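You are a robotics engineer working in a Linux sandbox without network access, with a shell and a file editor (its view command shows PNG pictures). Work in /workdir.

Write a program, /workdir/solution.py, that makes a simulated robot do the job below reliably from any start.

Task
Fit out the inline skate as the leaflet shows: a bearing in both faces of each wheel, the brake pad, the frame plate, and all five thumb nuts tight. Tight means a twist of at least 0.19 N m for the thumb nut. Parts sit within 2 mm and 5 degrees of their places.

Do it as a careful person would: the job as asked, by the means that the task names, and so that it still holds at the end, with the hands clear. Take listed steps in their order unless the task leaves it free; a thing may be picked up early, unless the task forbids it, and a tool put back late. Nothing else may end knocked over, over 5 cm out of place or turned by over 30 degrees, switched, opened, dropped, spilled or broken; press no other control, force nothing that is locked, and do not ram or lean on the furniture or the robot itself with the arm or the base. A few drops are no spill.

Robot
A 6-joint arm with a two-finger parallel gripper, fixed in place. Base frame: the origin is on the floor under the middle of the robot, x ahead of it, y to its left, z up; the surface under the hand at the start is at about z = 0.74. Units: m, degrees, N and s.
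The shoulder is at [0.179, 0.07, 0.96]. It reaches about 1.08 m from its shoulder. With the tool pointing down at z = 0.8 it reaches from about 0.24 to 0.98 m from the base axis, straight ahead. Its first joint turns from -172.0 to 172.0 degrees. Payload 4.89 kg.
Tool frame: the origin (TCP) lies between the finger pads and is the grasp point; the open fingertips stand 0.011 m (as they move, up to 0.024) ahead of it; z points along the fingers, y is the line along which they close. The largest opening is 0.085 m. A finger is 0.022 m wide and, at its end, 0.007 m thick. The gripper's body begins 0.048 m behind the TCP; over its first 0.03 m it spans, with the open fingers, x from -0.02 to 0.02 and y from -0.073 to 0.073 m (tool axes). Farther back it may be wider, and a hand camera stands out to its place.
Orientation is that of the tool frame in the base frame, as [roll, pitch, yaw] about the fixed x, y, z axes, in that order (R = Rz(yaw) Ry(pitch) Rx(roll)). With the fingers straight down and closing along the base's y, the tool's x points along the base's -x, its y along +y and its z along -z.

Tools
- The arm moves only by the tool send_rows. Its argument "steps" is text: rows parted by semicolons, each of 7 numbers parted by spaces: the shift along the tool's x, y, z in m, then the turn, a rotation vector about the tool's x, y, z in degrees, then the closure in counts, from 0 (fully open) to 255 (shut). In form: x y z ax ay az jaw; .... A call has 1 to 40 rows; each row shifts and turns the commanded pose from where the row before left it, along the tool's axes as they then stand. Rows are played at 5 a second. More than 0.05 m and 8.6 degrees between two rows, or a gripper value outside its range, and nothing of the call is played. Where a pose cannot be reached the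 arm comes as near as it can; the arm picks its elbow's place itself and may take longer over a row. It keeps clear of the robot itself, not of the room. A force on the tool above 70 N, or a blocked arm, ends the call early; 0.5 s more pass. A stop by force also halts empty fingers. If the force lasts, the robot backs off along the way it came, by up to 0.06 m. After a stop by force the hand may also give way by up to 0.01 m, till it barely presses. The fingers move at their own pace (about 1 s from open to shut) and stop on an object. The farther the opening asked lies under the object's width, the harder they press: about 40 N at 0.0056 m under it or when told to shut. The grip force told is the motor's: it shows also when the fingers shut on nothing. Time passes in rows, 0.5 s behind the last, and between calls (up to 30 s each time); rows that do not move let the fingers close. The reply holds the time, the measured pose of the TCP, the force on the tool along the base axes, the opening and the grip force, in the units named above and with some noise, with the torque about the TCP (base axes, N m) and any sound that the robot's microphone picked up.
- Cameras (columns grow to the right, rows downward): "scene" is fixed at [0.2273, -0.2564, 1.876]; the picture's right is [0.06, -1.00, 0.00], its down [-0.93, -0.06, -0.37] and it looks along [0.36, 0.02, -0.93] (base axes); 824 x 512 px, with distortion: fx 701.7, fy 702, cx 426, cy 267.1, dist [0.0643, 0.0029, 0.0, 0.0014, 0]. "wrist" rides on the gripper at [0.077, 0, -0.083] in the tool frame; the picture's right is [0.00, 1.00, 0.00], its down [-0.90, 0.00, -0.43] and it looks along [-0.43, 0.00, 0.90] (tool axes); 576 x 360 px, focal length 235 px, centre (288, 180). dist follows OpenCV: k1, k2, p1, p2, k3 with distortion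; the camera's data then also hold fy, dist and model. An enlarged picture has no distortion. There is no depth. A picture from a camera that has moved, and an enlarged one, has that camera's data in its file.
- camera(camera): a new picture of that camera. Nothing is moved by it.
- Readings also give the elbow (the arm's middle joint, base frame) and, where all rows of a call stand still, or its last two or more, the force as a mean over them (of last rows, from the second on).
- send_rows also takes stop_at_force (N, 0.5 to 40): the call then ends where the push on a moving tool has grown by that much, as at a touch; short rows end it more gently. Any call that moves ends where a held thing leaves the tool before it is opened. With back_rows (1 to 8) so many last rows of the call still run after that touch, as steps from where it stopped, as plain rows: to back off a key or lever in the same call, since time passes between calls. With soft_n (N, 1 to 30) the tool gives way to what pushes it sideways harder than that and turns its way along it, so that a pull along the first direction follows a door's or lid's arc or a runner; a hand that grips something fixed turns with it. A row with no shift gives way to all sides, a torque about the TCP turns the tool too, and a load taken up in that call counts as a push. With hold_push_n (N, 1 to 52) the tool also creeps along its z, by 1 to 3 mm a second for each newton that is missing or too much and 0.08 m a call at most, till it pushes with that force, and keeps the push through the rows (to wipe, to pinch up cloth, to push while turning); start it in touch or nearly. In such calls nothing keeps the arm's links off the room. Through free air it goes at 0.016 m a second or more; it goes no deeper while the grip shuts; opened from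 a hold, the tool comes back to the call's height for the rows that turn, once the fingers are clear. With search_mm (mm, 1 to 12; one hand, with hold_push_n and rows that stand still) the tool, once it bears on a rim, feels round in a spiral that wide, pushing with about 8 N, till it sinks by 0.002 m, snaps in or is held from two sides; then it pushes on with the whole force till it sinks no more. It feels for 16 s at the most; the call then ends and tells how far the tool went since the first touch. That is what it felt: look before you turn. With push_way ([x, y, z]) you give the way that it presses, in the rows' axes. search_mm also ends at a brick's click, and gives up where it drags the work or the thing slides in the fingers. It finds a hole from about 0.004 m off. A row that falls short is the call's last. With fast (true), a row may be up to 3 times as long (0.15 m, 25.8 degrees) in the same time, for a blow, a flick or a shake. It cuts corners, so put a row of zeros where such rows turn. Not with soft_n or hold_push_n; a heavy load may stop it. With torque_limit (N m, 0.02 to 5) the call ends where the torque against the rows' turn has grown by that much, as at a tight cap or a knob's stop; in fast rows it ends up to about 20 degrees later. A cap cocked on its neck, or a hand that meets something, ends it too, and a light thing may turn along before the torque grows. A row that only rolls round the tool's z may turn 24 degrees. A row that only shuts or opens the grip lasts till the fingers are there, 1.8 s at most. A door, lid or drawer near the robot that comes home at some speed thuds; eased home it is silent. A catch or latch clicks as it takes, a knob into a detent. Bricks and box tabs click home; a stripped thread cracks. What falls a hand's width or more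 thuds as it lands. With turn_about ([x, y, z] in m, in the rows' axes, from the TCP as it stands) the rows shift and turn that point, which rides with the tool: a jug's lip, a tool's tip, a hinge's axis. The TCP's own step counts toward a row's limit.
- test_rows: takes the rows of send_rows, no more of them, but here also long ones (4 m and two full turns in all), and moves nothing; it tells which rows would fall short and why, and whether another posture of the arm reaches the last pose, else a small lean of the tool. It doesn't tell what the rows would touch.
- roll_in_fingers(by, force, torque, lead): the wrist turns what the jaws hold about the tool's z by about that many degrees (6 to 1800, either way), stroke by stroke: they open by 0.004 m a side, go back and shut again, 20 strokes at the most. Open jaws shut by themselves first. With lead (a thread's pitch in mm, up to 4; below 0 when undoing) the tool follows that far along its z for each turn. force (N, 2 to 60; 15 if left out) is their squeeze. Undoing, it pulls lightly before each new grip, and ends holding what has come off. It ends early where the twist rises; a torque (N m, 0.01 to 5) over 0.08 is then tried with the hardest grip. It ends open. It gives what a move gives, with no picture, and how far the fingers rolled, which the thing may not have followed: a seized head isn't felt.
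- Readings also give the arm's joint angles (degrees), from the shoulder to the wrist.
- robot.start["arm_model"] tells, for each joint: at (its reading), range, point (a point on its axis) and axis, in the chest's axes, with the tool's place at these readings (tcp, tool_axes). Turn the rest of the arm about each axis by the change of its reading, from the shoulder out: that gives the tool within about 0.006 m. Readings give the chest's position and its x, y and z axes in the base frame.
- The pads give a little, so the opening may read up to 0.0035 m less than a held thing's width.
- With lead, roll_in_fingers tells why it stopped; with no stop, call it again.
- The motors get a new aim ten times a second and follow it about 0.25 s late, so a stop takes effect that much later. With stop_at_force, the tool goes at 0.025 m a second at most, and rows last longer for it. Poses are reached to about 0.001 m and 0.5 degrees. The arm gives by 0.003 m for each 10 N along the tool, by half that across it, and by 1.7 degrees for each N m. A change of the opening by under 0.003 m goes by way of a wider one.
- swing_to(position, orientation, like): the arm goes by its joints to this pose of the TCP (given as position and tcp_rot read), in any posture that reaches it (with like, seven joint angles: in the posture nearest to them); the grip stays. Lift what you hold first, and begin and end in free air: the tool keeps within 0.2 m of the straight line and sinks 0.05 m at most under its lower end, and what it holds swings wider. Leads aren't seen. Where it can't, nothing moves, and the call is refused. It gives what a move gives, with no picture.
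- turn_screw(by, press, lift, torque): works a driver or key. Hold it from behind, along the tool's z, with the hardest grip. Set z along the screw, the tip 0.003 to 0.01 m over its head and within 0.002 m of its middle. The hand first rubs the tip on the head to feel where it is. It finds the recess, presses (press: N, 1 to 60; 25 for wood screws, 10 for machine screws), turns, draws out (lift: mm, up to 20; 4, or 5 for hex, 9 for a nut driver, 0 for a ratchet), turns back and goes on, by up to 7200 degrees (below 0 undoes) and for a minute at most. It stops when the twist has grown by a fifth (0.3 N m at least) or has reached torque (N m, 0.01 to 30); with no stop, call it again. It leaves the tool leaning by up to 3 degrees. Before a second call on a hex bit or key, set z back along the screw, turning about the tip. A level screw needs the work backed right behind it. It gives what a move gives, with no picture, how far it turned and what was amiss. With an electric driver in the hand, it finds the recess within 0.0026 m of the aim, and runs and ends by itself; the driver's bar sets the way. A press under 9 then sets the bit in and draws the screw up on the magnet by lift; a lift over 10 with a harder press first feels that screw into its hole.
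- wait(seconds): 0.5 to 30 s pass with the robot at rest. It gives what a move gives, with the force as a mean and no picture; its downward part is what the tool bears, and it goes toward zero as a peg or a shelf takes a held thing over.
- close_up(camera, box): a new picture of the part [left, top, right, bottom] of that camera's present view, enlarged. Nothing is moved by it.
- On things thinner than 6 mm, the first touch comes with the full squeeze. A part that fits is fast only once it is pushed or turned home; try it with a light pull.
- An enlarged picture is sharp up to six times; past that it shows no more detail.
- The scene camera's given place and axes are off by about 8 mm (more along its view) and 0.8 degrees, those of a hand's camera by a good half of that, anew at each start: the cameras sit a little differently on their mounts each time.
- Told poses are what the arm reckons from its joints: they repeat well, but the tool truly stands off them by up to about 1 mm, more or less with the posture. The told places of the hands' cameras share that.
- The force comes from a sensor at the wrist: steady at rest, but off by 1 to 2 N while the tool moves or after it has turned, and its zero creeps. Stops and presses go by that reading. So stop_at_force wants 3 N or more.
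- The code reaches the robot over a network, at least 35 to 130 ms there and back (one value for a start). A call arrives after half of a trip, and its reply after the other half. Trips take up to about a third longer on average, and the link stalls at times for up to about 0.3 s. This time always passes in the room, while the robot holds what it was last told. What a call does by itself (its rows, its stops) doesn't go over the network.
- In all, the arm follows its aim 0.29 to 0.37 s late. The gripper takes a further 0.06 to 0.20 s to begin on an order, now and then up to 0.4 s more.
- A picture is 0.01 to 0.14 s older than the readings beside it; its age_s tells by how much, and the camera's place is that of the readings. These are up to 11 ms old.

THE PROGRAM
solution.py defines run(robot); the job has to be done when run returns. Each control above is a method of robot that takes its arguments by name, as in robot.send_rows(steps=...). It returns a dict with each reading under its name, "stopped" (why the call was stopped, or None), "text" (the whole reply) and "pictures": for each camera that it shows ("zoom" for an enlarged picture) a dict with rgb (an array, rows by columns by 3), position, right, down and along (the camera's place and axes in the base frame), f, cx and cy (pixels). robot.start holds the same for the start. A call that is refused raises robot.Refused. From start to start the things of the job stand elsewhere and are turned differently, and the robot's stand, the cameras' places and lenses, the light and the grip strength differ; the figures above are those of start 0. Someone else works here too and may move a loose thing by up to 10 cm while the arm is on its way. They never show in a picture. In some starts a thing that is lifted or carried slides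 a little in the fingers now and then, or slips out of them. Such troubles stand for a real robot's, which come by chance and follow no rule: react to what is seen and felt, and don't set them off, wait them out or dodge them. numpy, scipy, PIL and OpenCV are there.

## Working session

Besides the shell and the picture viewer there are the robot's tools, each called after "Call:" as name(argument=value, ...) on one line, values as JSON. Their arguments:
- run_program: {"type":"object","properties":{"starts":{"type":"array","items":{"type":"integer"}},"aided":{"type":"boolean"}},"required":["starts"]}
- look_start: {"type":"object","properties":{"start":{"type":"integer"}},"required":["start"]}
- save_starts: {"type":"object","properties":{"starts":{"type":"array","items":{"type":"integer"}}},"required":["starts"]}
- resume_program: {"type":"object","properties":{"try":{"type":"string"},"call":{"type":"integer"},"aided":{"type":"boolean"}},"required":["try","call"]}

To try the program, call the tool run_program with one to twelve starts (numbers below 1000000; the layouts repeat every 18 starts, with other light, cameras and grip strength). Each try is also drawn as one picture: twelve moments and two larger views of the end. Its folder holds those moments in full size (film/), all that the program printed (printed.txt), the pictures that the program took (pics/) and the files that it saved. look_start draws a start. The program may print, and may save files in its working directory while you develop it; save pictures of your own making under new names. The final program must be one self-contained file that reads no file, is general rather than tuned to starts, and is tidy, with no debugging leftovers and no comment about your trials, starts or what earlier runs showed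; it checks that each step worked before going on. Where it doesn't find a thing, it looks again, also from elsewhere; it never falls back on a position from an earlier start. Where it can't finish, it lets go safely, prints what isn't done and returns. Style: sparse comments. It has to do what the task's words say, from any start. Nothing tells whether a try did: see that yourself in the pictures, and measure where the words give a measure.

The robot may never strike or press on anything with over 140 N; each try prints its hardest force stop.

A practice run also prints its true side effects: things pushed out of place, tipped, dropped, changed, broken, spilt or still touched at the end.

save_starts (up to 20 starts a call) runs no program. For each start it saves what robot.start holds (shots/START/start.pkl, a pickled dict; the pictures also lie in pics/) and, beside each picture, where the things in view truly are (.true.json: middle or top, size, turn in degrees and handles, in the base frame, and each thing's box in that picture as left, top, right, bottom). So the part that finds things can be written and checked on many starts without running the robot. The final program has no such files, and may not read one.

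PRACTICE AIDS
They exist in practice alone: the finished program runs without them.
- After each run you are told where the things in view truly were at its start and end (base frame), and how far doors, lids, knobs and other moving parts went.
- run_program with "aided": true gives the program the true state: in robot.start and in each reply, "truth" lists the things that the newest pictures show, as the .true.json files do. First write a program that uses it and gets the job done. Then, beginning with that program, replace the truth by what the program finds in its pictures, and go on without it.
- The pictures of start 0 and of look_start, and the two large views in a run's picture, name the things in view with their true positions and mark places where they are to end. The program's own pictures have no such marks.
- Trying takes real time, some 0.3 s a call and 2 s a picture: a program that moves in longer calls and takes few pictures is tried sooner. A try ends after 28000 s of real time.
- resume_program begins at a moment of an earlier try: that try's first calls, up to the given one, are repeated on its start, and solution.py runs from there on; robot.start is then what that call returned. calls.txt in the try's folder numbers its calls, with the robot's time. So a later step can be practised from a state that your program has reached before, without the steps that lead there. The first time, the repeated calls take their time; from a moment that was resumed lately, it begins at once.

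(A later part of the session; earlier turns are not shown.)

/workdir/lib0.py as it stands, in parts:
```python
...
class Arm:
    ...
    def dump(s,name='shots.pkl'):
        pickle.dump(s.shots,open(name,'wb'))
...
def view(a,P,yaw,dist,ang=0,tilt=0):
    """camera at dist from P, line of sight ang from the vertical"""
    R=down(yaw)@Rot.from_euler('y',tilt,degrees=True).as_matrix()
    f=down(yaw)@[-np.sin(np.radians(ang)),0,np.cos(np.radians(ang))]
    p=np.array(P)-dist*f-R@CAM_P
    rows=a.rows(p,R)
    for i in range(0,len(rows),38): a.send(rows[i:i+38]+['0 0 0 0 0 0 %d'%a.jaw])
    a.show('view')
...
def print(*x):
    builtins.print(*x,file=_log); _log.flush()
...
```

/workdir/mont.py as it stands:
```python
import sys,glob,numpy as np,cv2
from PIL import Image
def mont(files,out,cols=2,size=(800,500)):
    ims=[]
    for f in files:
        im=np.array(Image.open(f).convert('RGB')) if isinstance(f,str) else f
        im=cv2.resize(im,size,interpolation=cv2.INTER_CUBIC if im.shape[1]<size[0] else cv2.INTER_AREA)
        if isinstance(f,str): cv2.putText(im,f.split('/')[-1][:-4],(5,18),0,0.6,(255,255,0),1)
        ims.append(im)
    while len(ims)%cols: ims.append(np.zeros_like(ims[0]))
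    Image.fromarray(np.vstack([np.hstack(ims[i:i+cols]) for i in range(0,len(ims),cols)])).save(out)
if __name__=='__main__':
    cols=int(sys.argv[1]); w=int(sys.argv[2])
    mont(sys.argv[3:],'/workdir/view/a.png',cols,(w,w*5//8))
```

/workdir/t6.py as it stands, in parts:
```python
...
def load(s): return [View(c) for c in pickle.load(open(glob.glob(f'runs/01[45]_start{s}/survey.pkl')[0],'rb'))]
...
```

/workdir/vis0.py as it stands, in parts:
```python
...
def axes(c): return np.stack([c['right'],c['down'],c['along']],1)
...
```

View /workdir/view/a.png

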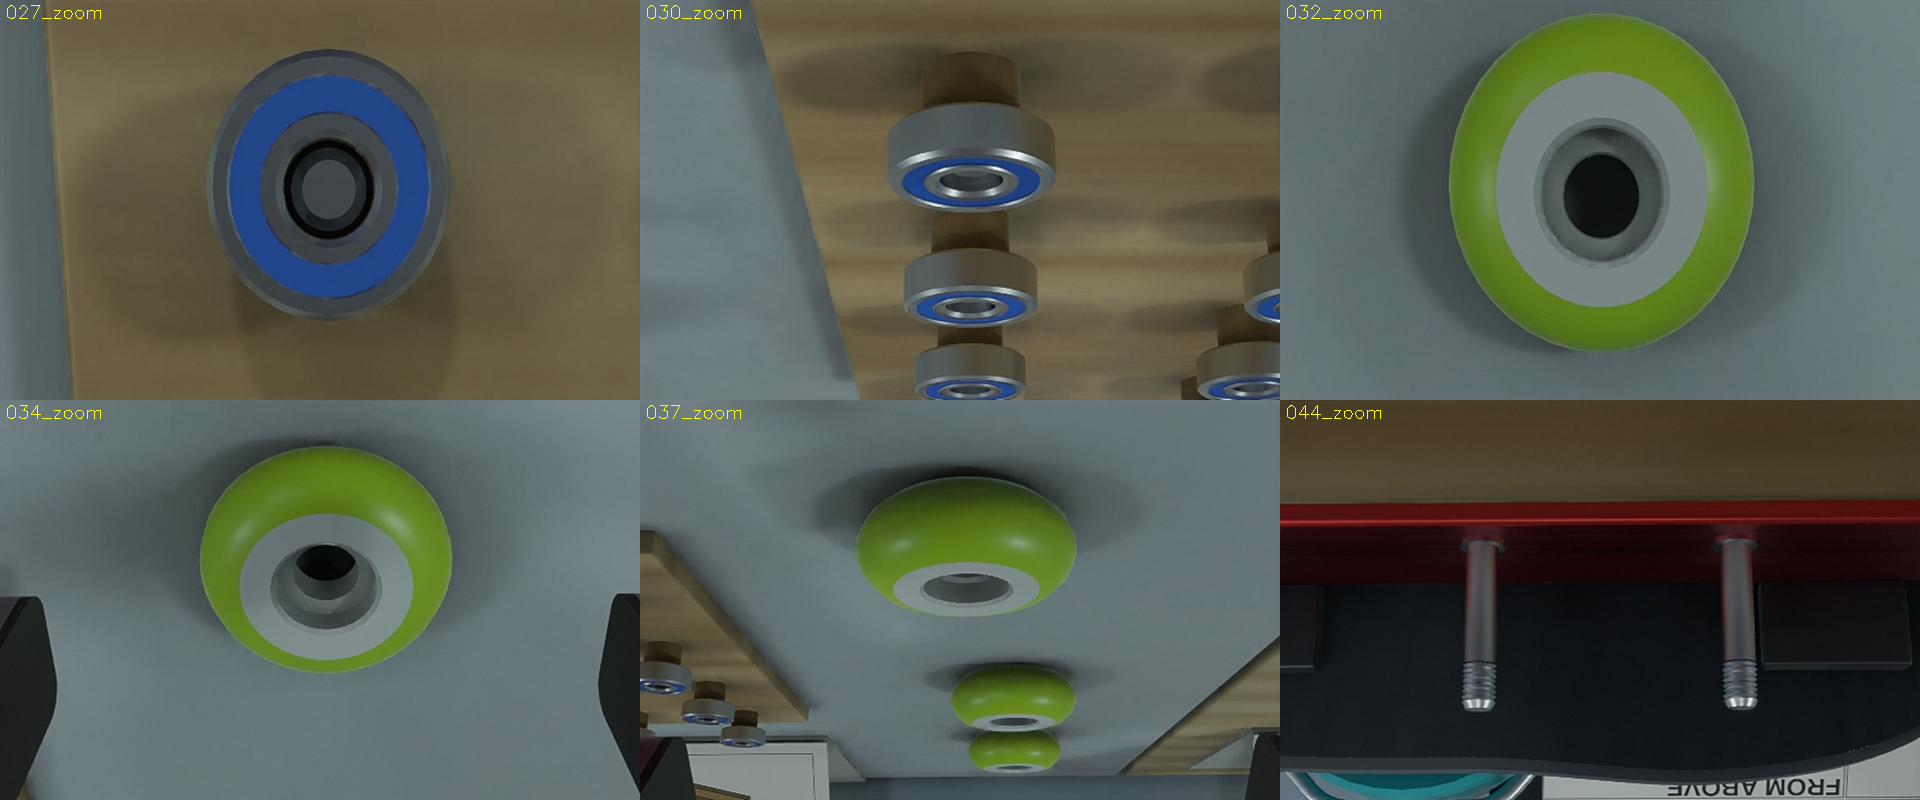

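```bash
cd /workdir; cat > src/a_head.py <<'E'
"""Fits out the inline skate: bearings, wheels, brake pad, frame plate and thumb nuts."""
from dataclasses import dataclass

import cv2
import numpy as np
from scipy import ndimage
from scipy.optimize import least_squares
from scipy.spatial.transform import Rotation

MM = 0.001
UP = np.array([0.0, 0.0, 1.0])

# Robot
FIRST_AXIS = np.array([0.06, 0.0, 0.0])
SHOULDER_HEIGHT = 0.96
ARM_LENGTH = 0.817
WRIST_SIDE, WRIST_LINK, TOOL_LENGTH = 0.129, 0.1, 0.242
MAX_OPENING = 0.0853
CAMERA_IN_TOOL = np.array([0.077, 0.0, -0.083])
CAMERA_PITCH = 25.5
PICTURE_SIZE = np.array([576, 360])
FOCAL_LENGTH = 234.7

# Skate and plate share one frame: x toward the heel, y toward the boot, z up from the table.
TABLE = 0.74
STUDS = np.array([[-121.5, 0, 0], [-59.5, 0, 0], [2.5, 0, 0], [64.5, 0, 0], [121.5, 8, 0]]) * MM
PLATE_SIZE = np.array([272, 50, 6]) * MM
PLATE_MIDDLE = 11 * MM
FRAME_TOP, COLLAR_TOP, WHEEL_TOP, PLATE_TOP, STUD_TIP = np.array([46, 47, 69, 75, 87.5]) * MM
RACK_TOP, REST_TOP = 17 * MM, 12 * MM


class Trouble(Exception):
    """A step that could not be completed."""


def turn(axis, degrees):
    return Rotation.from_euler(axis, degrees, degrees=True).as_matrix()


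def heading(degrees):
    angle = np.radians(degrees)
    return np.stack([np.cos(angle), np.sin(angle), np.zeros_like(angle)], -1)


def angle_of(vector):
    return float(np.degrees(np.arctan2(vector[1], vector[0])))


def wrap(degrees):
    return (degrees + 180) % 360 - 180


def at_height(point, z):
    return np.array([point[0], point[1], z])


def flat_distance(a, b):
    return float(np.hypot(a[0] - b[0], a[1] - b[1]))


def down(yaw, lean=0.0):
    """Tool pointing down, the camera looking toward `yaw`; `lean` tips the fingers that way."""
    return turn("z", 180 + yaw) @ turn("x", 180) @ turn("y", -lean)


@dataclass
class Frame:
    """A level frame."""
    origin: np.ndarray
    yaw: float

    def to_base(self, local):
        return self.origin + np.asarray(local) @ turn("z", self.yaw).T

    def to_local(self, points):
        return (np.asarray(points) - self.origin) @ turn("z", self.yaw)

    @staticmethod
    def fitted(local, points, z):
        """The frame that lays `local` on `points` in plan, and the largest misfit."""
        a, b = ((np.asarray(p)[:, :2] @ [1, 1j]) for p in (local, points))
        spin = np.sum((b - b.mean()) * np.conj(a - a.mean()))
        spin /= abs(spin)
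        shift = b.mean() - spin * a.mean()
        frame = Frame(np.array([shift.real, shift.imag, z]), float(np.degrees(np.angle(spin))))
        return frame, float(abs(spin * a + shift - b).max())


E
cat > src/c_arm.py <<'E'
def azimuth(point):
    return angle_of(point - FIRST_AXIS)


def stretch(position, rotation):
    """Length that upper arm and forearm must span for this tool pose."""
    wrist = position - TOOL_LENGTH * rotation[:, 2] - FIRST_AXIS
    radius = np.sqrt(max(wrist[0] ** 2 + wrist[1] ** 2 - WRIST_SIDE ** 2, 1e-6))
    outward = heading(angle_of(wrist) - np.degrees(np.arctan2(WRIST_SIDE, radius)))
    lean = np.arctan2(rotation[:, 2] @ outward, -rotation[2, 2])
    return float(np.hypot(radius - WRIST_LINK * np.cos(lean),
                          wrist[2] - SHOULDER_HEIGHT - WRIST_LINK * np.sin(lean)))


def fingertip_length(opening):
    return float(np.interp(opening, np.array([25, 37, 50, 59, 72, 85]) * MM,
                           np.array([23.2, 22.0, 20.0, 18.4, 15.0, 10.3]) * MM))


def unwound_yaw(position, rotation):
    """The tool's yaw, counted so that it changes as the last joint can turn."""
    radius = max(flat_distance(position, FIRST_AXIS), WRIST_SIDE)
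    neutral = azimuth(position) - np.degrees(np.arcsin(WRIST_SIDE / radius))
    return neutral + wrap(angle_of(-rotation[:, 0]) - neutral)


class Arm:
    """Moves the tool to poses in the base frame and takes wrist pictures."""

    def __init__(self, robot):
        self.robot = robot
        self.mount = np.zeros(6)
        self.jaw = 0
        self.adopt(robot.start)

    def read(self, reply):
        self.reply = reply
        self.position = np.array(reply["position"], float)
        self.rotation = turn("xyz", reply["tcp_rot"])
        self.opening = reply["opening"]

    def adopt(self, reply):
        """Takes the measured pose as the one that the next rows start from."""
        self.read(reply)
        self.aim = self.position, self.rotation

    def row(self, shift=(0, 0, 0), spin=(0, 0, 0)):
        return " ".join(f"{v:.6f}" for v in (*shift, *spin)) + f" {self.jaw}"

    def rows_to(self, position, rotation, step):
        p0, r0 = self.aim
        yaw0, yaw1 = unwound_yaw(p0, r0), unwound_yaw(position, rotation)
        tilt0 = turn("z", -yaw0) @ r0
        swing = Rotation.from_matrix(tilt0.T @ turn("z", -yaw1) @ rotation).as_rotvec()
        degrees = abs(yaw1 - yaw0) + np.degrees(np.linalg.norm(swing))
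        count = int(max(1, np.ceil(np.linalg.norm(position - p0) / step), np.ceil(degrees / 8.4)))
        rows, now = [], r0
        for t in np.arange(1, count + 1) / count:
            then = turn("z", yaw0 + t * (yaw1 - yaw0)) @ tilt0 @ Rotation.from_rotvec(t * swing).as_matrix()
            spin = Rotation.from_matrix(now.T @ then).as_rotvec(degrees=True)
            rows.append(self.row(now.T @ (position - p0) / count, spin))
            now = then
        self.aim = np.array(position, float), rotation
        return rows

    def play(self, rows, **limits):
        """Plays rows; False if they were cut short."""
        for first in range(0, len(rows), 40):
            self.read(self.robot.send_rows(steps="; ".join(rows[first:first + 40]), **limits))
            if self.reply["stopped"]:
                self.adopt(self.reply)
                return False
        return True

    def move(self, position, rotation=None, via=(), step=0.045, settle=1):
        """Free move, by way of the (position, rotation) pairs in `via`."""
        rotation = self.aim[1] if rotation is None else rotation
        rows = [r for p, q in (*via, (position, rotation)) for r in self.rows_to(p, q, step)]
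        return self.play(rows + [self.row()] * settle)

    def arrive(self, position, rotation=None, **options):
        """Moves and settles; what the tool still lacks is made up in the next move."""
        done = self.move(position, rotation, settle=2, **options)
        self.adopt(self.reply)
        return done

    def feel(self, position, rotation=None, force=6, step=4 * MM):
        """Guarded move; True if it met something."""
        rotation = self.aim[1] if rotation is None else rotation
        return not self.play(self.rows_to(position, rotation, step), stop_at_force=force)

    def set_opening(self, width):
        """Sets the opening for the rows to come."""
        self.jaw = int(np.clip(round(255 * (1 - width / MAX_OPENING)), 0, 255))

    def grip(self, width):
        self.set_opening(width)
        self.play([self.row()] * 3)

    def look(self, target=None, zoom=1.0):
        """Wrist picture, enlarged round `target` if that is given."""
        if target is None:
            return View(self.robot.camera(camera="wrist")["pictures"]["wrist"], self.mount)
        x, y, z = turn("y", CAMERA_PITCH) @ (self.rotation.T @ (target - self.position) - CAMERA_IN_TOOL)
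        size = PICTURE_SIZE / zoom
        middle = PICTURE_SIZE / 2 + FOCAL_LENGTH * np.array([y, -x]) / z
        corner = np.clip(middle - size / 2, 0, PICTURE_SIZE - size)
        box = [int(round(v)) for v in (*corner, *(corner + size))]
        return View(self.robot.close_up(camera="wrist", box=box)["pictures"]["zoom"], self.mount)


def viewpoint(target, yaw, height, slant=0.0, lean=0.0):
    """Tool pose whose camera sees `target` from `height` above it, `slant` degrees off the vertical."""
    rotation = down(yaw, lean)
    camera = target + height * (UP - np.tan(np.radians(slant)) * heading(yaw))
    return camera - rotation @ CAMERA_IN_TOOL, rotation


E
cat > src/b_view.py <<'E'
class View:
    """A wrist picture with its camera. `mount` corrects the told place and axes."""

    def __init__(self, picture, mount):
        self.rgb = np.asarray(picture["rgb"], np.float32)
        u, _, v = np.linalg.svd(np.stack([picture[k] for k in ("right", "down", "along")], 1))
        self.told_origin, self.told_axes = np.array(picture["position"], float), u @ v
        self.f = picture["f"]
        self.middle = np.array([picture["cx"], picture["cy"]])
        self.set_mount(mount)

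    def set_mount(self, mount):
        self.origin = self.told_origin + self.told_axes @ mount[:3]
        self.axes = self.told_axes @ Rotation.from_rotvec(mount[3:]).as_matrix()

    def project(self, points):
        d = (np.asarray(points) - self.origin) @ self.axes
        return self.middle + self.f * d[..., :2] / np.maximum(d[..., 2:], 1e-6)

    def on_plane(self, pixels, z):
        xy = (np.asarray(pixels, float) - self.middle) / self.f
        ray = np.concatenate([xy, np.ones_like(xy[..., :1])], -1) @ self.axes.T
        return self.origin + ray * (z - self.origin[2]) / ray[..., 2:]

    def sample(self, points):
        """Colours at a 2-D array of points, NaN outside the picture."""
        pixels = np.clip(self.project(points), -1e4, 1e4).astype(np.float32)
        return cv2.remap(self.rgb, pixels, None, cv2.INTER_LINEAR,
                         borderMode=cv2.BORDER_CONSTANT, borderValue=(np.nan,) * 4)


def grid(centre, half, step):
    ticks = np.arange(-half, half + step / 2, step)
    return centre + ticks[:, None, None] * heading(0) + ticks[None, :, None] * heading(90)


def coloured(rgb, hues, saturation):
    hue, sat, value = np.moveaxis(cv2.cvtColor(np.nan_to_num(rgb) / 255, cv2.COLOR_RGB2HSV), -1, 0)
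    return ((hue - hues[0]) % 360 <= (hues[1] - hues[0]) % 360) & (sat > saturation) & (value > 0.1)


def blobs(mask, points):
    labels, _ = ndimage.label(mask)
    return [points[box][labels[box] == i + 1] for i, box in enumerate(ndimage.find_objects(labels))]


def red_bars(view, z, half=0.6):
    """Red rectangles of the plate's size at height z, as (middle, yaw)."""
    points = grid(view.on_plane(view.middle, z), half, 2 * MM)
    red = coloured(view.sample(points), (346, 14), 0.45)
    red = ndimage.binary_opening(ndimage.binary_fill_holes(ndimage.binary_closing(red, iterations=2)), iterations=3)
    bars = []
    for blob in blobs(red, points):
        middle, (length, width), yaw = cv2.minAreaRect(blob[:, :2].astype(np.float32))
        if length < width:
            length, width, yaw = width, length, yaw + 90
        if 0.25 < length < 0.3 and 0.04 < width < 0.065 and len(blob) * (2 * MM) ** 2 > 0.8 * length * width:
            bars.append((at_height(middle, z), yaw))
    return bars


def frames_in(view):
    """Skate frames: red bars with the black boot along one side."""
    found = []
    for middle, yaw in red_bars(view, TABLE + FRAME_TOP):
        along = np.linspace(-0.08, 0.08, 9)[:, None, None] * heading(yaw)
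        beside = np.linspace(0.04, 0.07, 5)[None, :, None] * heading(yaw + 90)
        left, right = (np.median(view.sample(middle + along + side * beside)) for side in (1, -1))
        if min(left, right) < 0.55 * max(left, right):
            yaw += 0 if left < right else 180
            found.append(Frame(at_height(middle, TABLE) - PLATE_MIDDLE * heading(yaw + 90), wrap(yaw)))
    return found


def edge_offsets(view, channel, points, outward, window):
    """Where `channel` rises most steeply along `outward` from each point, and how steeply."""
    ticks = np.linspace(-window, window, 41)
    values = view.sample(points[:, None] + outward[:, None] * ticks[None, :, None]) @ channel
    slope = np.gradient(ndimage.gaussian_filter1d(values, 2, axis=1, mode="nearest"), axis=1)
    slope = np.nan_to_num(slope) * np.isfinite(slope).all(1, keepdims=True)
    peak = slope.max(1)
    near = abs(ticks - ticks[slope.argmax(1)][:, None]) < 0.4 * window
    weight = np.clip(slope - 0.5 * peak[:, None], 0, None) * near
    return (weight @ ticks) / (weight.sum(1) + 1e-9), peak


def robust_solve(design, values, weights):
    w = weights
    for _ in range(8):
        solution = np.linalg.lstsq(design * w[:, None], values * w, rcond=None)[0]
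        misfit = values - design @ solution
        spread = 1.5 * np.median(abs(misfit[weights > 0])) + 1e-6
        w = weights / (1 + (misfit / (2.5 * spread)) ** 2)
    return solution, spread


@dataclass
class Circle:
    centre: np.ndarray
    scale: float
    spread: float


def fit_circle(view, centre, edges, window=1.5 * MM):
    """Refines concentric level circles; `edges` lists (radius, colour mix that rises outward)."""
    centre, scale = np.array(centre, float), 1.0
    outward = heading(np.arange(0, 360, 5.0))
    for _ in range(4):
        design, values, weights = [], [], []
        for radius, channel in edges:
            offset, peak = edge_offsets(view, np.array(channel), centre + scale * radius * outward, outward, window)
            design.append(np.c_[outward[:, :2], np.full(len(outward), radius)])
            values.append(offset)
            weights.append((peak > max(0.3 * np.median(peak), 0.4)) * 1.0)
        weights = np.concatenate(weights)
        if weights.mean() < 0.7:
            return None
        solution, spread = robust_solve(np.vstack(design), np.concatenate(values), weights)
        centre[:2] += solution[:2]
        scale += solution[2]
    return Circle(centre, scale, spread)


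E
cat > src/exp1.py <<'E'
import pickle,builtins
np.set_printoptions(precision=2,suppress=True,linewidth=200)
_log=open('log.txt','w')
def log(*x): builtins.print(*x,file=_log); _log.flush()
SH=[]
def shot(a,tag,target=None,zoom=1):
    v=a.look(target,zoom); SH.append((tag,dict(rgb=v.rgb.astype(np.uint8),position=v.told_origin,right=v.told_axes[:,0],down=v.told_axes[:,1],along=v.told_axes[:,2],f=v.f,cx=v.middle[0],cy=v.middle[1]),a.position,a.rotation,target)); return v
def run(robot):
    try: go(robot)
    finally: pickle.dump(SH,open('shots.pkl','wb'))
def go(robot):
    a=Arm(robot); a.set_opening(0)
    a.move(at_height(a.position,1.15))
    for az in (-20,-45,5):
        a.move(*viewpoint(at_height(FIRST_AXIS+.58*heading(az),TABLE),az,.52,lean=-15))
        F=frames_in(a.look())
        if F: break
    sk=F[0]; Y=sk.yaw+90; log(sk)
    for u in (-.42,-.21,0,.21,.42):
        a.move(*viewpoint(sk.to_base([u,0,0]),Y,.5,lean=-8)); shot(a,'table')
    T=robot.camera(camera='scene')['truth']
    p=sk.to_base([-.028,.005,FRAME_TOP+.0232])
    a.move(p+.05*UP,down(Y),via=[(p+.2*UP,down(Y))]); a.feel(p+.008*UP)
    log('touch',a.feel(p-.01*UP,force=4,step=.001),a.position*1000,a.reply['wrist_force'])
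    a.play([a.row()]*3); log(a.position*1000,a.reply['wrist_force'],a.reply.get('mean force'))
    a.move(p+.08*UP)
    for s in STUDS:
        S=sk.to_base(s+COLLAR_TOP*UP); a.arrive(*viewpoint(S,Y+90,.21)); shot(a,'stud',S,5)
    B=np.mean([t['centre'] for t in T if 'bearing' in t['name']],0)
    for yaw,h,sl in((0,.2,10),(90,.2,20),(-90,.2,20),(-45,.34,5),(45,.34,25),(0,.14,25)):
        a.arrive(*viewpoint(B,Y+yaw,h+.05,sl)); shot(a,'cal',B,1.8)
    a.move(at_height(a.position,1.05))
    for t in T:
        n=t['name'].split()[-1]
        if n in('nut','pad','plate'):
            P=at_height(t['centre'],t['foot_top_z'][1]); yaw=azimuth(P)
            for sl in range(10,45,3):
                vp=viewpoint(P,yaw,.25,sl)
                if stretch(*vp)<.80: break
            a.arrive(*vp,via=[(at_height(vp[0]-.05*heading(yaw),1.0),vp[1])]); log(n,sl,(a.position-vp[0])*1000,a.reply['joint angles'],stretch(*vp)); shot(a,n+'w'); shot(a,n,P,5 if n!='plate' else 1.5)
            a.move(at_height(vp[0]-.05*heading(yaw),1.0))
E
cat src/a_head.py src/b_view.py src/c_arm.py src/exp1.py > solution.py; python3 - <<'E'
exec(open('/workdir/src/a_head.py').read());exec(open('/workdir/src/c_arm.py').read())
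print(turn("y", CAMERA_PITCH)@np.array([-.43,0,.9]), turn("y", CAMERA_PITCH)@np.array([-.9,0,-.43]))
print(stretch(np.array([0.3271, -0.5739, 1.16]),turn('xyz',[-179.9, -15.1, 114.8])), np.sqrt(.425**2+.392**2+2*.425*.392*np.cos(np.radians(48.6))))
E
```

```text
[-6.51685143e-04  0.00000000e+00  9.97446528e-01] [-9.97446528e-01  0.00000000e+00 -6.51685143e-04]
0.7455710551962846 0.7447402993835105
```

Call:
run_program(starts=[4,8,17], aided=true)

```text
start 4: the program ran to its end; ended at 85 s after 58 calls; force stops 0; side effects: none; picture: runs/016_start4/film.png
truly, at the start (base frame, m): ball bearing middle [0.619, 0.166, 0.76], turned -92.0 degrees; ball bearing middle [0.617, 0.11, 0.76], turned -92.0 degrees; ball bearing middle [0.675, 0.164, 0.76], turned -92.0 degrees; ball bearing middle [0.673, 0.108, 0.76], turned -92.0 degrees; ball bearing middle [0.73, 0.162, 0.76], turned -92.0 degrees; ball bearing middle [0.729, 0.106, 0.76], turned -92.0 degrees; ball bearing middle [0.786, 0.161, 0.76], turned -92.0 degrees; ball bearing middle [0.785, 0.105, 0.76], turned -92.0 degrees; skate wheel middle [0.587, 0.258, 0.751], turned 174.0 degrees; skate wheel middle [0.868, 0.371, 0.751], turned 119.0 degrees; skate wheel middle [0.71, 0.263, 0.751], turned -133.0 degrees; skate wheel middle [0.745, 0.393, 0.751], turned -153.0 degrees; brake pad middle [0.604, -0.191, 0.751], turned -49.0 degrees; outer frame plate middle [0.741, -0.344, 0.755], turned -3.0 degrees; thumb nut middle [0.802, -0.514, 0.747], turned 132.0 degrees; thumb nut middle [0.652, -0.43, 0.747], turned -3.0 degrees
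truly, at the end (base frame, m): ball bearing middle [0.619, 0.166, 0.76], turned -92.0 degrees; ball bearing middle [0.617, 0.11, 0.76], turned -92.0 degrees; ball bearing middle [0.675, 0.164, 0.76], turned -92.0 degrees; ball bearing middle [0.673, 0.108, 0.76], turned -92.0 degrees; ball bearing middle [0.73, 0.162, 0.76], turned -92.0 degrees; ball bearing middle [0.729, 0.106, 0.76], turned -92.0 degrees; ball bearing middle [0.786, 0.161, 0.76], turned -92.0 degrees; ball bearing middle [0.785, 0.105, 0.76], turned -92.0 degrees; skate wheel middle [0.587, 0.258, 0.751], turned 174.0 degrees; skate wheel middle [0.868, 0.371, 0.751], turned 119.0 degrees; skate wheel middle [0.71, 0.263, 0.751], turned -133.0 degrees; skate wheel middle [0.745, 0.393, 0.751], turned -153.0 degrees; brake pad middle [0.604, -0.191, 0.751], turned -49.0 degrees; outer frame plate middle [0.741, -0.344, 0.755], turned -3.0 degrees; thumb nut middle [0.802, -0.514, 0.747], turned 132.0 degrees; thumb nut middle [0.652, -0.43, 0.747], turned -3.0 degrees

start 8: the program ran to its end; ended at 88 s after 70 calls; force stops 0; side effects: none; picture: runs/016_start8/film.png
truly, at the start (base frame, m): ball bearing middle [0.569, 0.132, 0.76], turned -89.0 degrees; ball bearing middle [0.57, 0.076, 0.76], turned -89.0 degrees; ball bearing middle [0.625, 0.133, 0.76], turned -89.0 degrees; ball bearing middle [0.626, 0.077, 0.76], turned -89.0 degrees; ball bearing middle [0.681, 0.133, 0.76], turned -89.0 degrees; ball bearing middle [0.682, 0.077, 0.76], turned -89.0 degrees; ball bearing middle [0.737, 0.134, 0.76], turned -89.0 degrees; ball bearing middle [0.738, 0.078, 0.76], turned -89.0 degrees; skate wheel middle [0.604, 0.254, 0.751], turned 152.0 degrees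; skate wheel middle [0.495, 0.336, 0.751], turned -147.0 degrees; skate wheel middle [0.798, 0.306, 0.751], turned 96.0 degrees; skate wheel middle [0.706, 0.252, 0.751], turned -71.0 degrees; brake pad middle [0.771, -0.587, 0.751], turned 134.0 degrees; outer frame plate middle [0.7, -0.421, 0.755], turned -12.0 degrees; thumb nut middle [0.506, -0.426, 0.747], turned -180.0 degrees; thumb nut middle [0.515, -0.472, 0.747], turned 63.0 degrees
truly, at the end (base frame, m): ball bearing middle [0.569, 0.132, 0.76], turned -89.0 degrees; ball bearing middle [0.57, 0.076, 0.76], turned -89.0 degrees; ball bearing middle [0.625, 0.133, 0.76], turned -89.0 degrees; ball bearing middle [0.626, 0.077, 0.76], turned -89.0 degrees; ball bearing middle [0.681, 0.133, 0.76], turned -89.0 degrees; ball bearing middle [0.682, 0.077, 0.76], turned -89.0 degrees; ball bearing middle [0.737, 0.134, 0.76], turned -89.0 degrees; ball bearing middle [0.738, 0.078, 0.76], turned -89.0 degrees; skate wheel middle [0.604, 0.254, 0.751], turned 152.0 degrees; skate wheel middle [0.495, 0.336, 0.751], turned -147.0 degrees; skate wheel middle [0.798, 0.306, 0.751], turned 96.0 degrees; skate wheel middle [0.706, 0.252, 0.751], turned -71.0 degrees; brake pad middle [0.771, -0.587, 0.751], turned 134.0 degrees; outer frame plate middle [0.7, -0.421, 0.755], turned -12.0 degrees; thumb nut middle [0.506, -0.426, 0.747], turned -180.0 degrees; thumb nut middle [0.515, -0.472, 0.747], turned 63.0 degrees

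start 17: the program ran to its end; ended at 80 s after 58 calls; force stops 0; side effects: none; picture: runs/016_start17/film.png
truly, at the start (base frame, m): ball bearing middle [0.785, -0.04, 0.76], turned -136.0 degrees; ball bearing middle [0.744, -0.079, 0.76], turned -136.0 degrees; ball bearing middle [0.824, -0.08, 0.76], turned -136.0 degrees; ball bearing middle [0.783, -0.119, 0.76], turned -136.0 degrees; ball bearing middle [0.863, -0.12, 0.76], turned -136.0 degrees; ball bearing middle [0.822, -0.159, 0.76], turned -136.0 degrees; ball bearing middle [0.902, -0.161, 0.76], turned -136.0 degrees; ball bearing middle [0.862, -0.2, 0.76], turned -136.0 degrees; skate wheel middle [0.617, -0.08, 0.751], turned 136.0 degrees; skate wheel middle [0.862, 0.143, 0.751], turned 41.0 degrees; skate wheel middle [0.959, -0.002, 0.751], turned 175.0 degrees; skate wheel middle [1.111, -0.18, 0.751], turned -178.0 degrees; brake pad middle [0.47, -0.673, 0.751], turned -133.0 degrees; outer frame plate middle [0.517, -0.552, 0.755], turned -54.0 degrees; thumb nut middle [0.382, -0.349, 0.747], turned 6.0 degrees; thumb nut middle [0.513, -0.431, 0.747], turned -34.0 degrees
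truly, at the end (base frame, m): ball bearing middle [0.785, -0.04, 0.76], turned -136.0 degrees; ball bearing middle [0.744, -0.079, 0.76], turned -136.0 degrees; ball bearing middle [0.824, -0.08, 0.76], turned -136.0 degrees; ball bearing middle [0.783, -0.119, 0.76], turned -136.0 degrees; ball bearing middle [0.863, -0.12, 0.76], turned -136.0 degrees; ball bearing middle [0.822, -0.159, 0.76], turned -136.0 degrees; ball bearing middle [0.902, -0.161, 0.76], turned -136.0 degrees; ball bearing middle [0.862, -0.2, 0.76], turned -136.0 degrees; skate wheel middle [0.617, -0.08, 0.751], turned 136.0 degrees; skate wheel middle [0.862, 0.143, 0.751], turned 41.0 degrees; skate wheel middle [0.959, -0.002, 0.751], turned 175.0 degrees; skate wheel middle [1.111, -0.18, 0.751], turned -178.0 degrees; brake pad middle [0.47, -0.673, 0.751], turned -133.0 degrees; outer frame plate middle [0.517, -0.552, 0.755], turned -54.0 degrees; thumb nut middle [0.382, -0.349, 0.747], turned 6.0 degrees; thumb nut middle [0.513, -0.431, 0.747], turned -34.0 degrees
```

```bash
cd /workdir; cat runs/016_start{4,8,17}/log.txt; cat > sh.py <<'E'
import pickle,sys,numpy as np,cv2
from mont import mont
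# sh.py COLS WIDTH TAGS runs...
cols,w=int(sys.argv[1]),int(sys.argv[2]); tags=sys.argv[3].split(',')
ims=[]
for r in sys.argv[4:]:
    for i,s in enumerate(pickle.load(open(f'runs/{r}/shots.pkl','rb'))):
        if s[0] in tags or str(i) in tags:
            im=s[1]['rgb'].copy(); cv2.putText(im,f'{i} {s[0]}',(5,22),0,.8,(255,255,0),2); ims.append(im)
mont(ims,'view/a.png',cols,(w,w*5//8))
E
python3 sh.py 5 400 table,stud 016_start{4,8,17}; cp view/a.png view/b.png;  python3 sh.py 5 400 nut,pad,plate,cal 016_start{4,8,17}
```

```text
Frame(origin=array([ 0.7 , -0.11,  0.74]), yaw=-90.0)
touch False [704.2 121.8 795.6] [0.7, 0.0, -0.1]
[704.2 121.8 795.5] [0.7, -0.2, -0.3] [0.74, -0.15, -0.16]
pad 10 [-1.46  0.71  0.4 ] [-32.0, 20.5, 0.0, 97.9, 118.4, 90.2, -12.6] 0.5387075683006886
plate 10 [ 0.12  0.04 -0.3 ] [-36.5, 45.6, 0.0, 57.8, 103.3, 89.9, -9.6] 0.7159255414200154
nut 22 [ 0.43 -0.07 -0.2 ] [-43.5, 62.7, 0.0, 26.0, 88.5, 89.9, -8.7] 0.7954515754252359
nut 10 [-0.13 -0.75  0.3 ] [-46.1, 40.9, 0.0, 66.6, 107.8, 90.2, -10.1] 0.6844403427951944
Frame(origin=array([ 0.6 , -0.16,  0.74]), yaw=-90.0)
touch True [604.4 -42.5 851.1] [-0.2, -0.5, -0.3]
[604.5 -42.5 851.1] [-0.5, -0.2, -0.4] [-0.24, -0.24, -0.43]
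pad 28 [0.33 0.09 0.5 ] [-48.4, 59.1, 0.0, 31.8, 90.8, 90.0, -8.8] 0.7852926079893603
plate 10 [-0.2  -0.41 -0.5 ] [-43.0, 45.9, 0.0, 57.3, 103.5, 90.2, -9.5] 0.718935903908464
nut 10 [-0.1  -0.16  0.2 ] [-55.6, 26.1, 0.0, 90.9, 116.9, 90.1, -12.3] 0.57384716213942
nut 10 [ 0.05 -0.9   0.1 ] [-57.3, 31.0, 0.0, 83.2, 114.2, 90.1, -11.2] 0.6110303960039805
nut 10 [ 0.82 -0.35  0.8 ] [-37.4, 39.8, 0.0, 68.4, 108.6, 89.9, -10.0] 0.6770774368719742
nut 10 [-0.36 -0.45  0.1 ] [-64.4, 54.2, 0.0, 42.3, 96.3, 90.0, -9.0] 0.7611212848419294
nut 10 [ 0.11  0.4  -0.2 ] [-62.2, 41.4, 0.0, 65.9, 107.7, 90.1, -10.1] 0.6881378095863631
Frame(origin=array([ 0.6 , -0.25,  0.74]), yaw=-135.00000381469727)
touch True [ 621.5 -237.1  810. ] [-0.4, 0.2, 0.2]
[ 621.4 -237.1  810. ] [-0.7, 0.5, 0.1] [-0.67, 0.17, 0.14]
pad 10 [-1.43  1.21  2.7 ] [-68.1, 49.0, 0.0, 50.7, 99.9, 90.1, -9.4] 0.7414314196005808
plate 10 [ 0.01  0.36 -0.3 ] [-60.6, 38.9, 0.0, 69.5, 108.0, 90.0, -9.9] 0.6710832553520055
nut 10 [ 0.08 -0.31  0.1 ] [-62.5, 8.6, 0.0, 115.0, 123.7, 90.2, -15.3] 0.44065519615120224
nut 10 [ 0.05 -0.01  0.1 ] [-55.4, 27.0, 0.0, 89.6, 116.8, 89.8, -11.8] 0.5819809244753901
```

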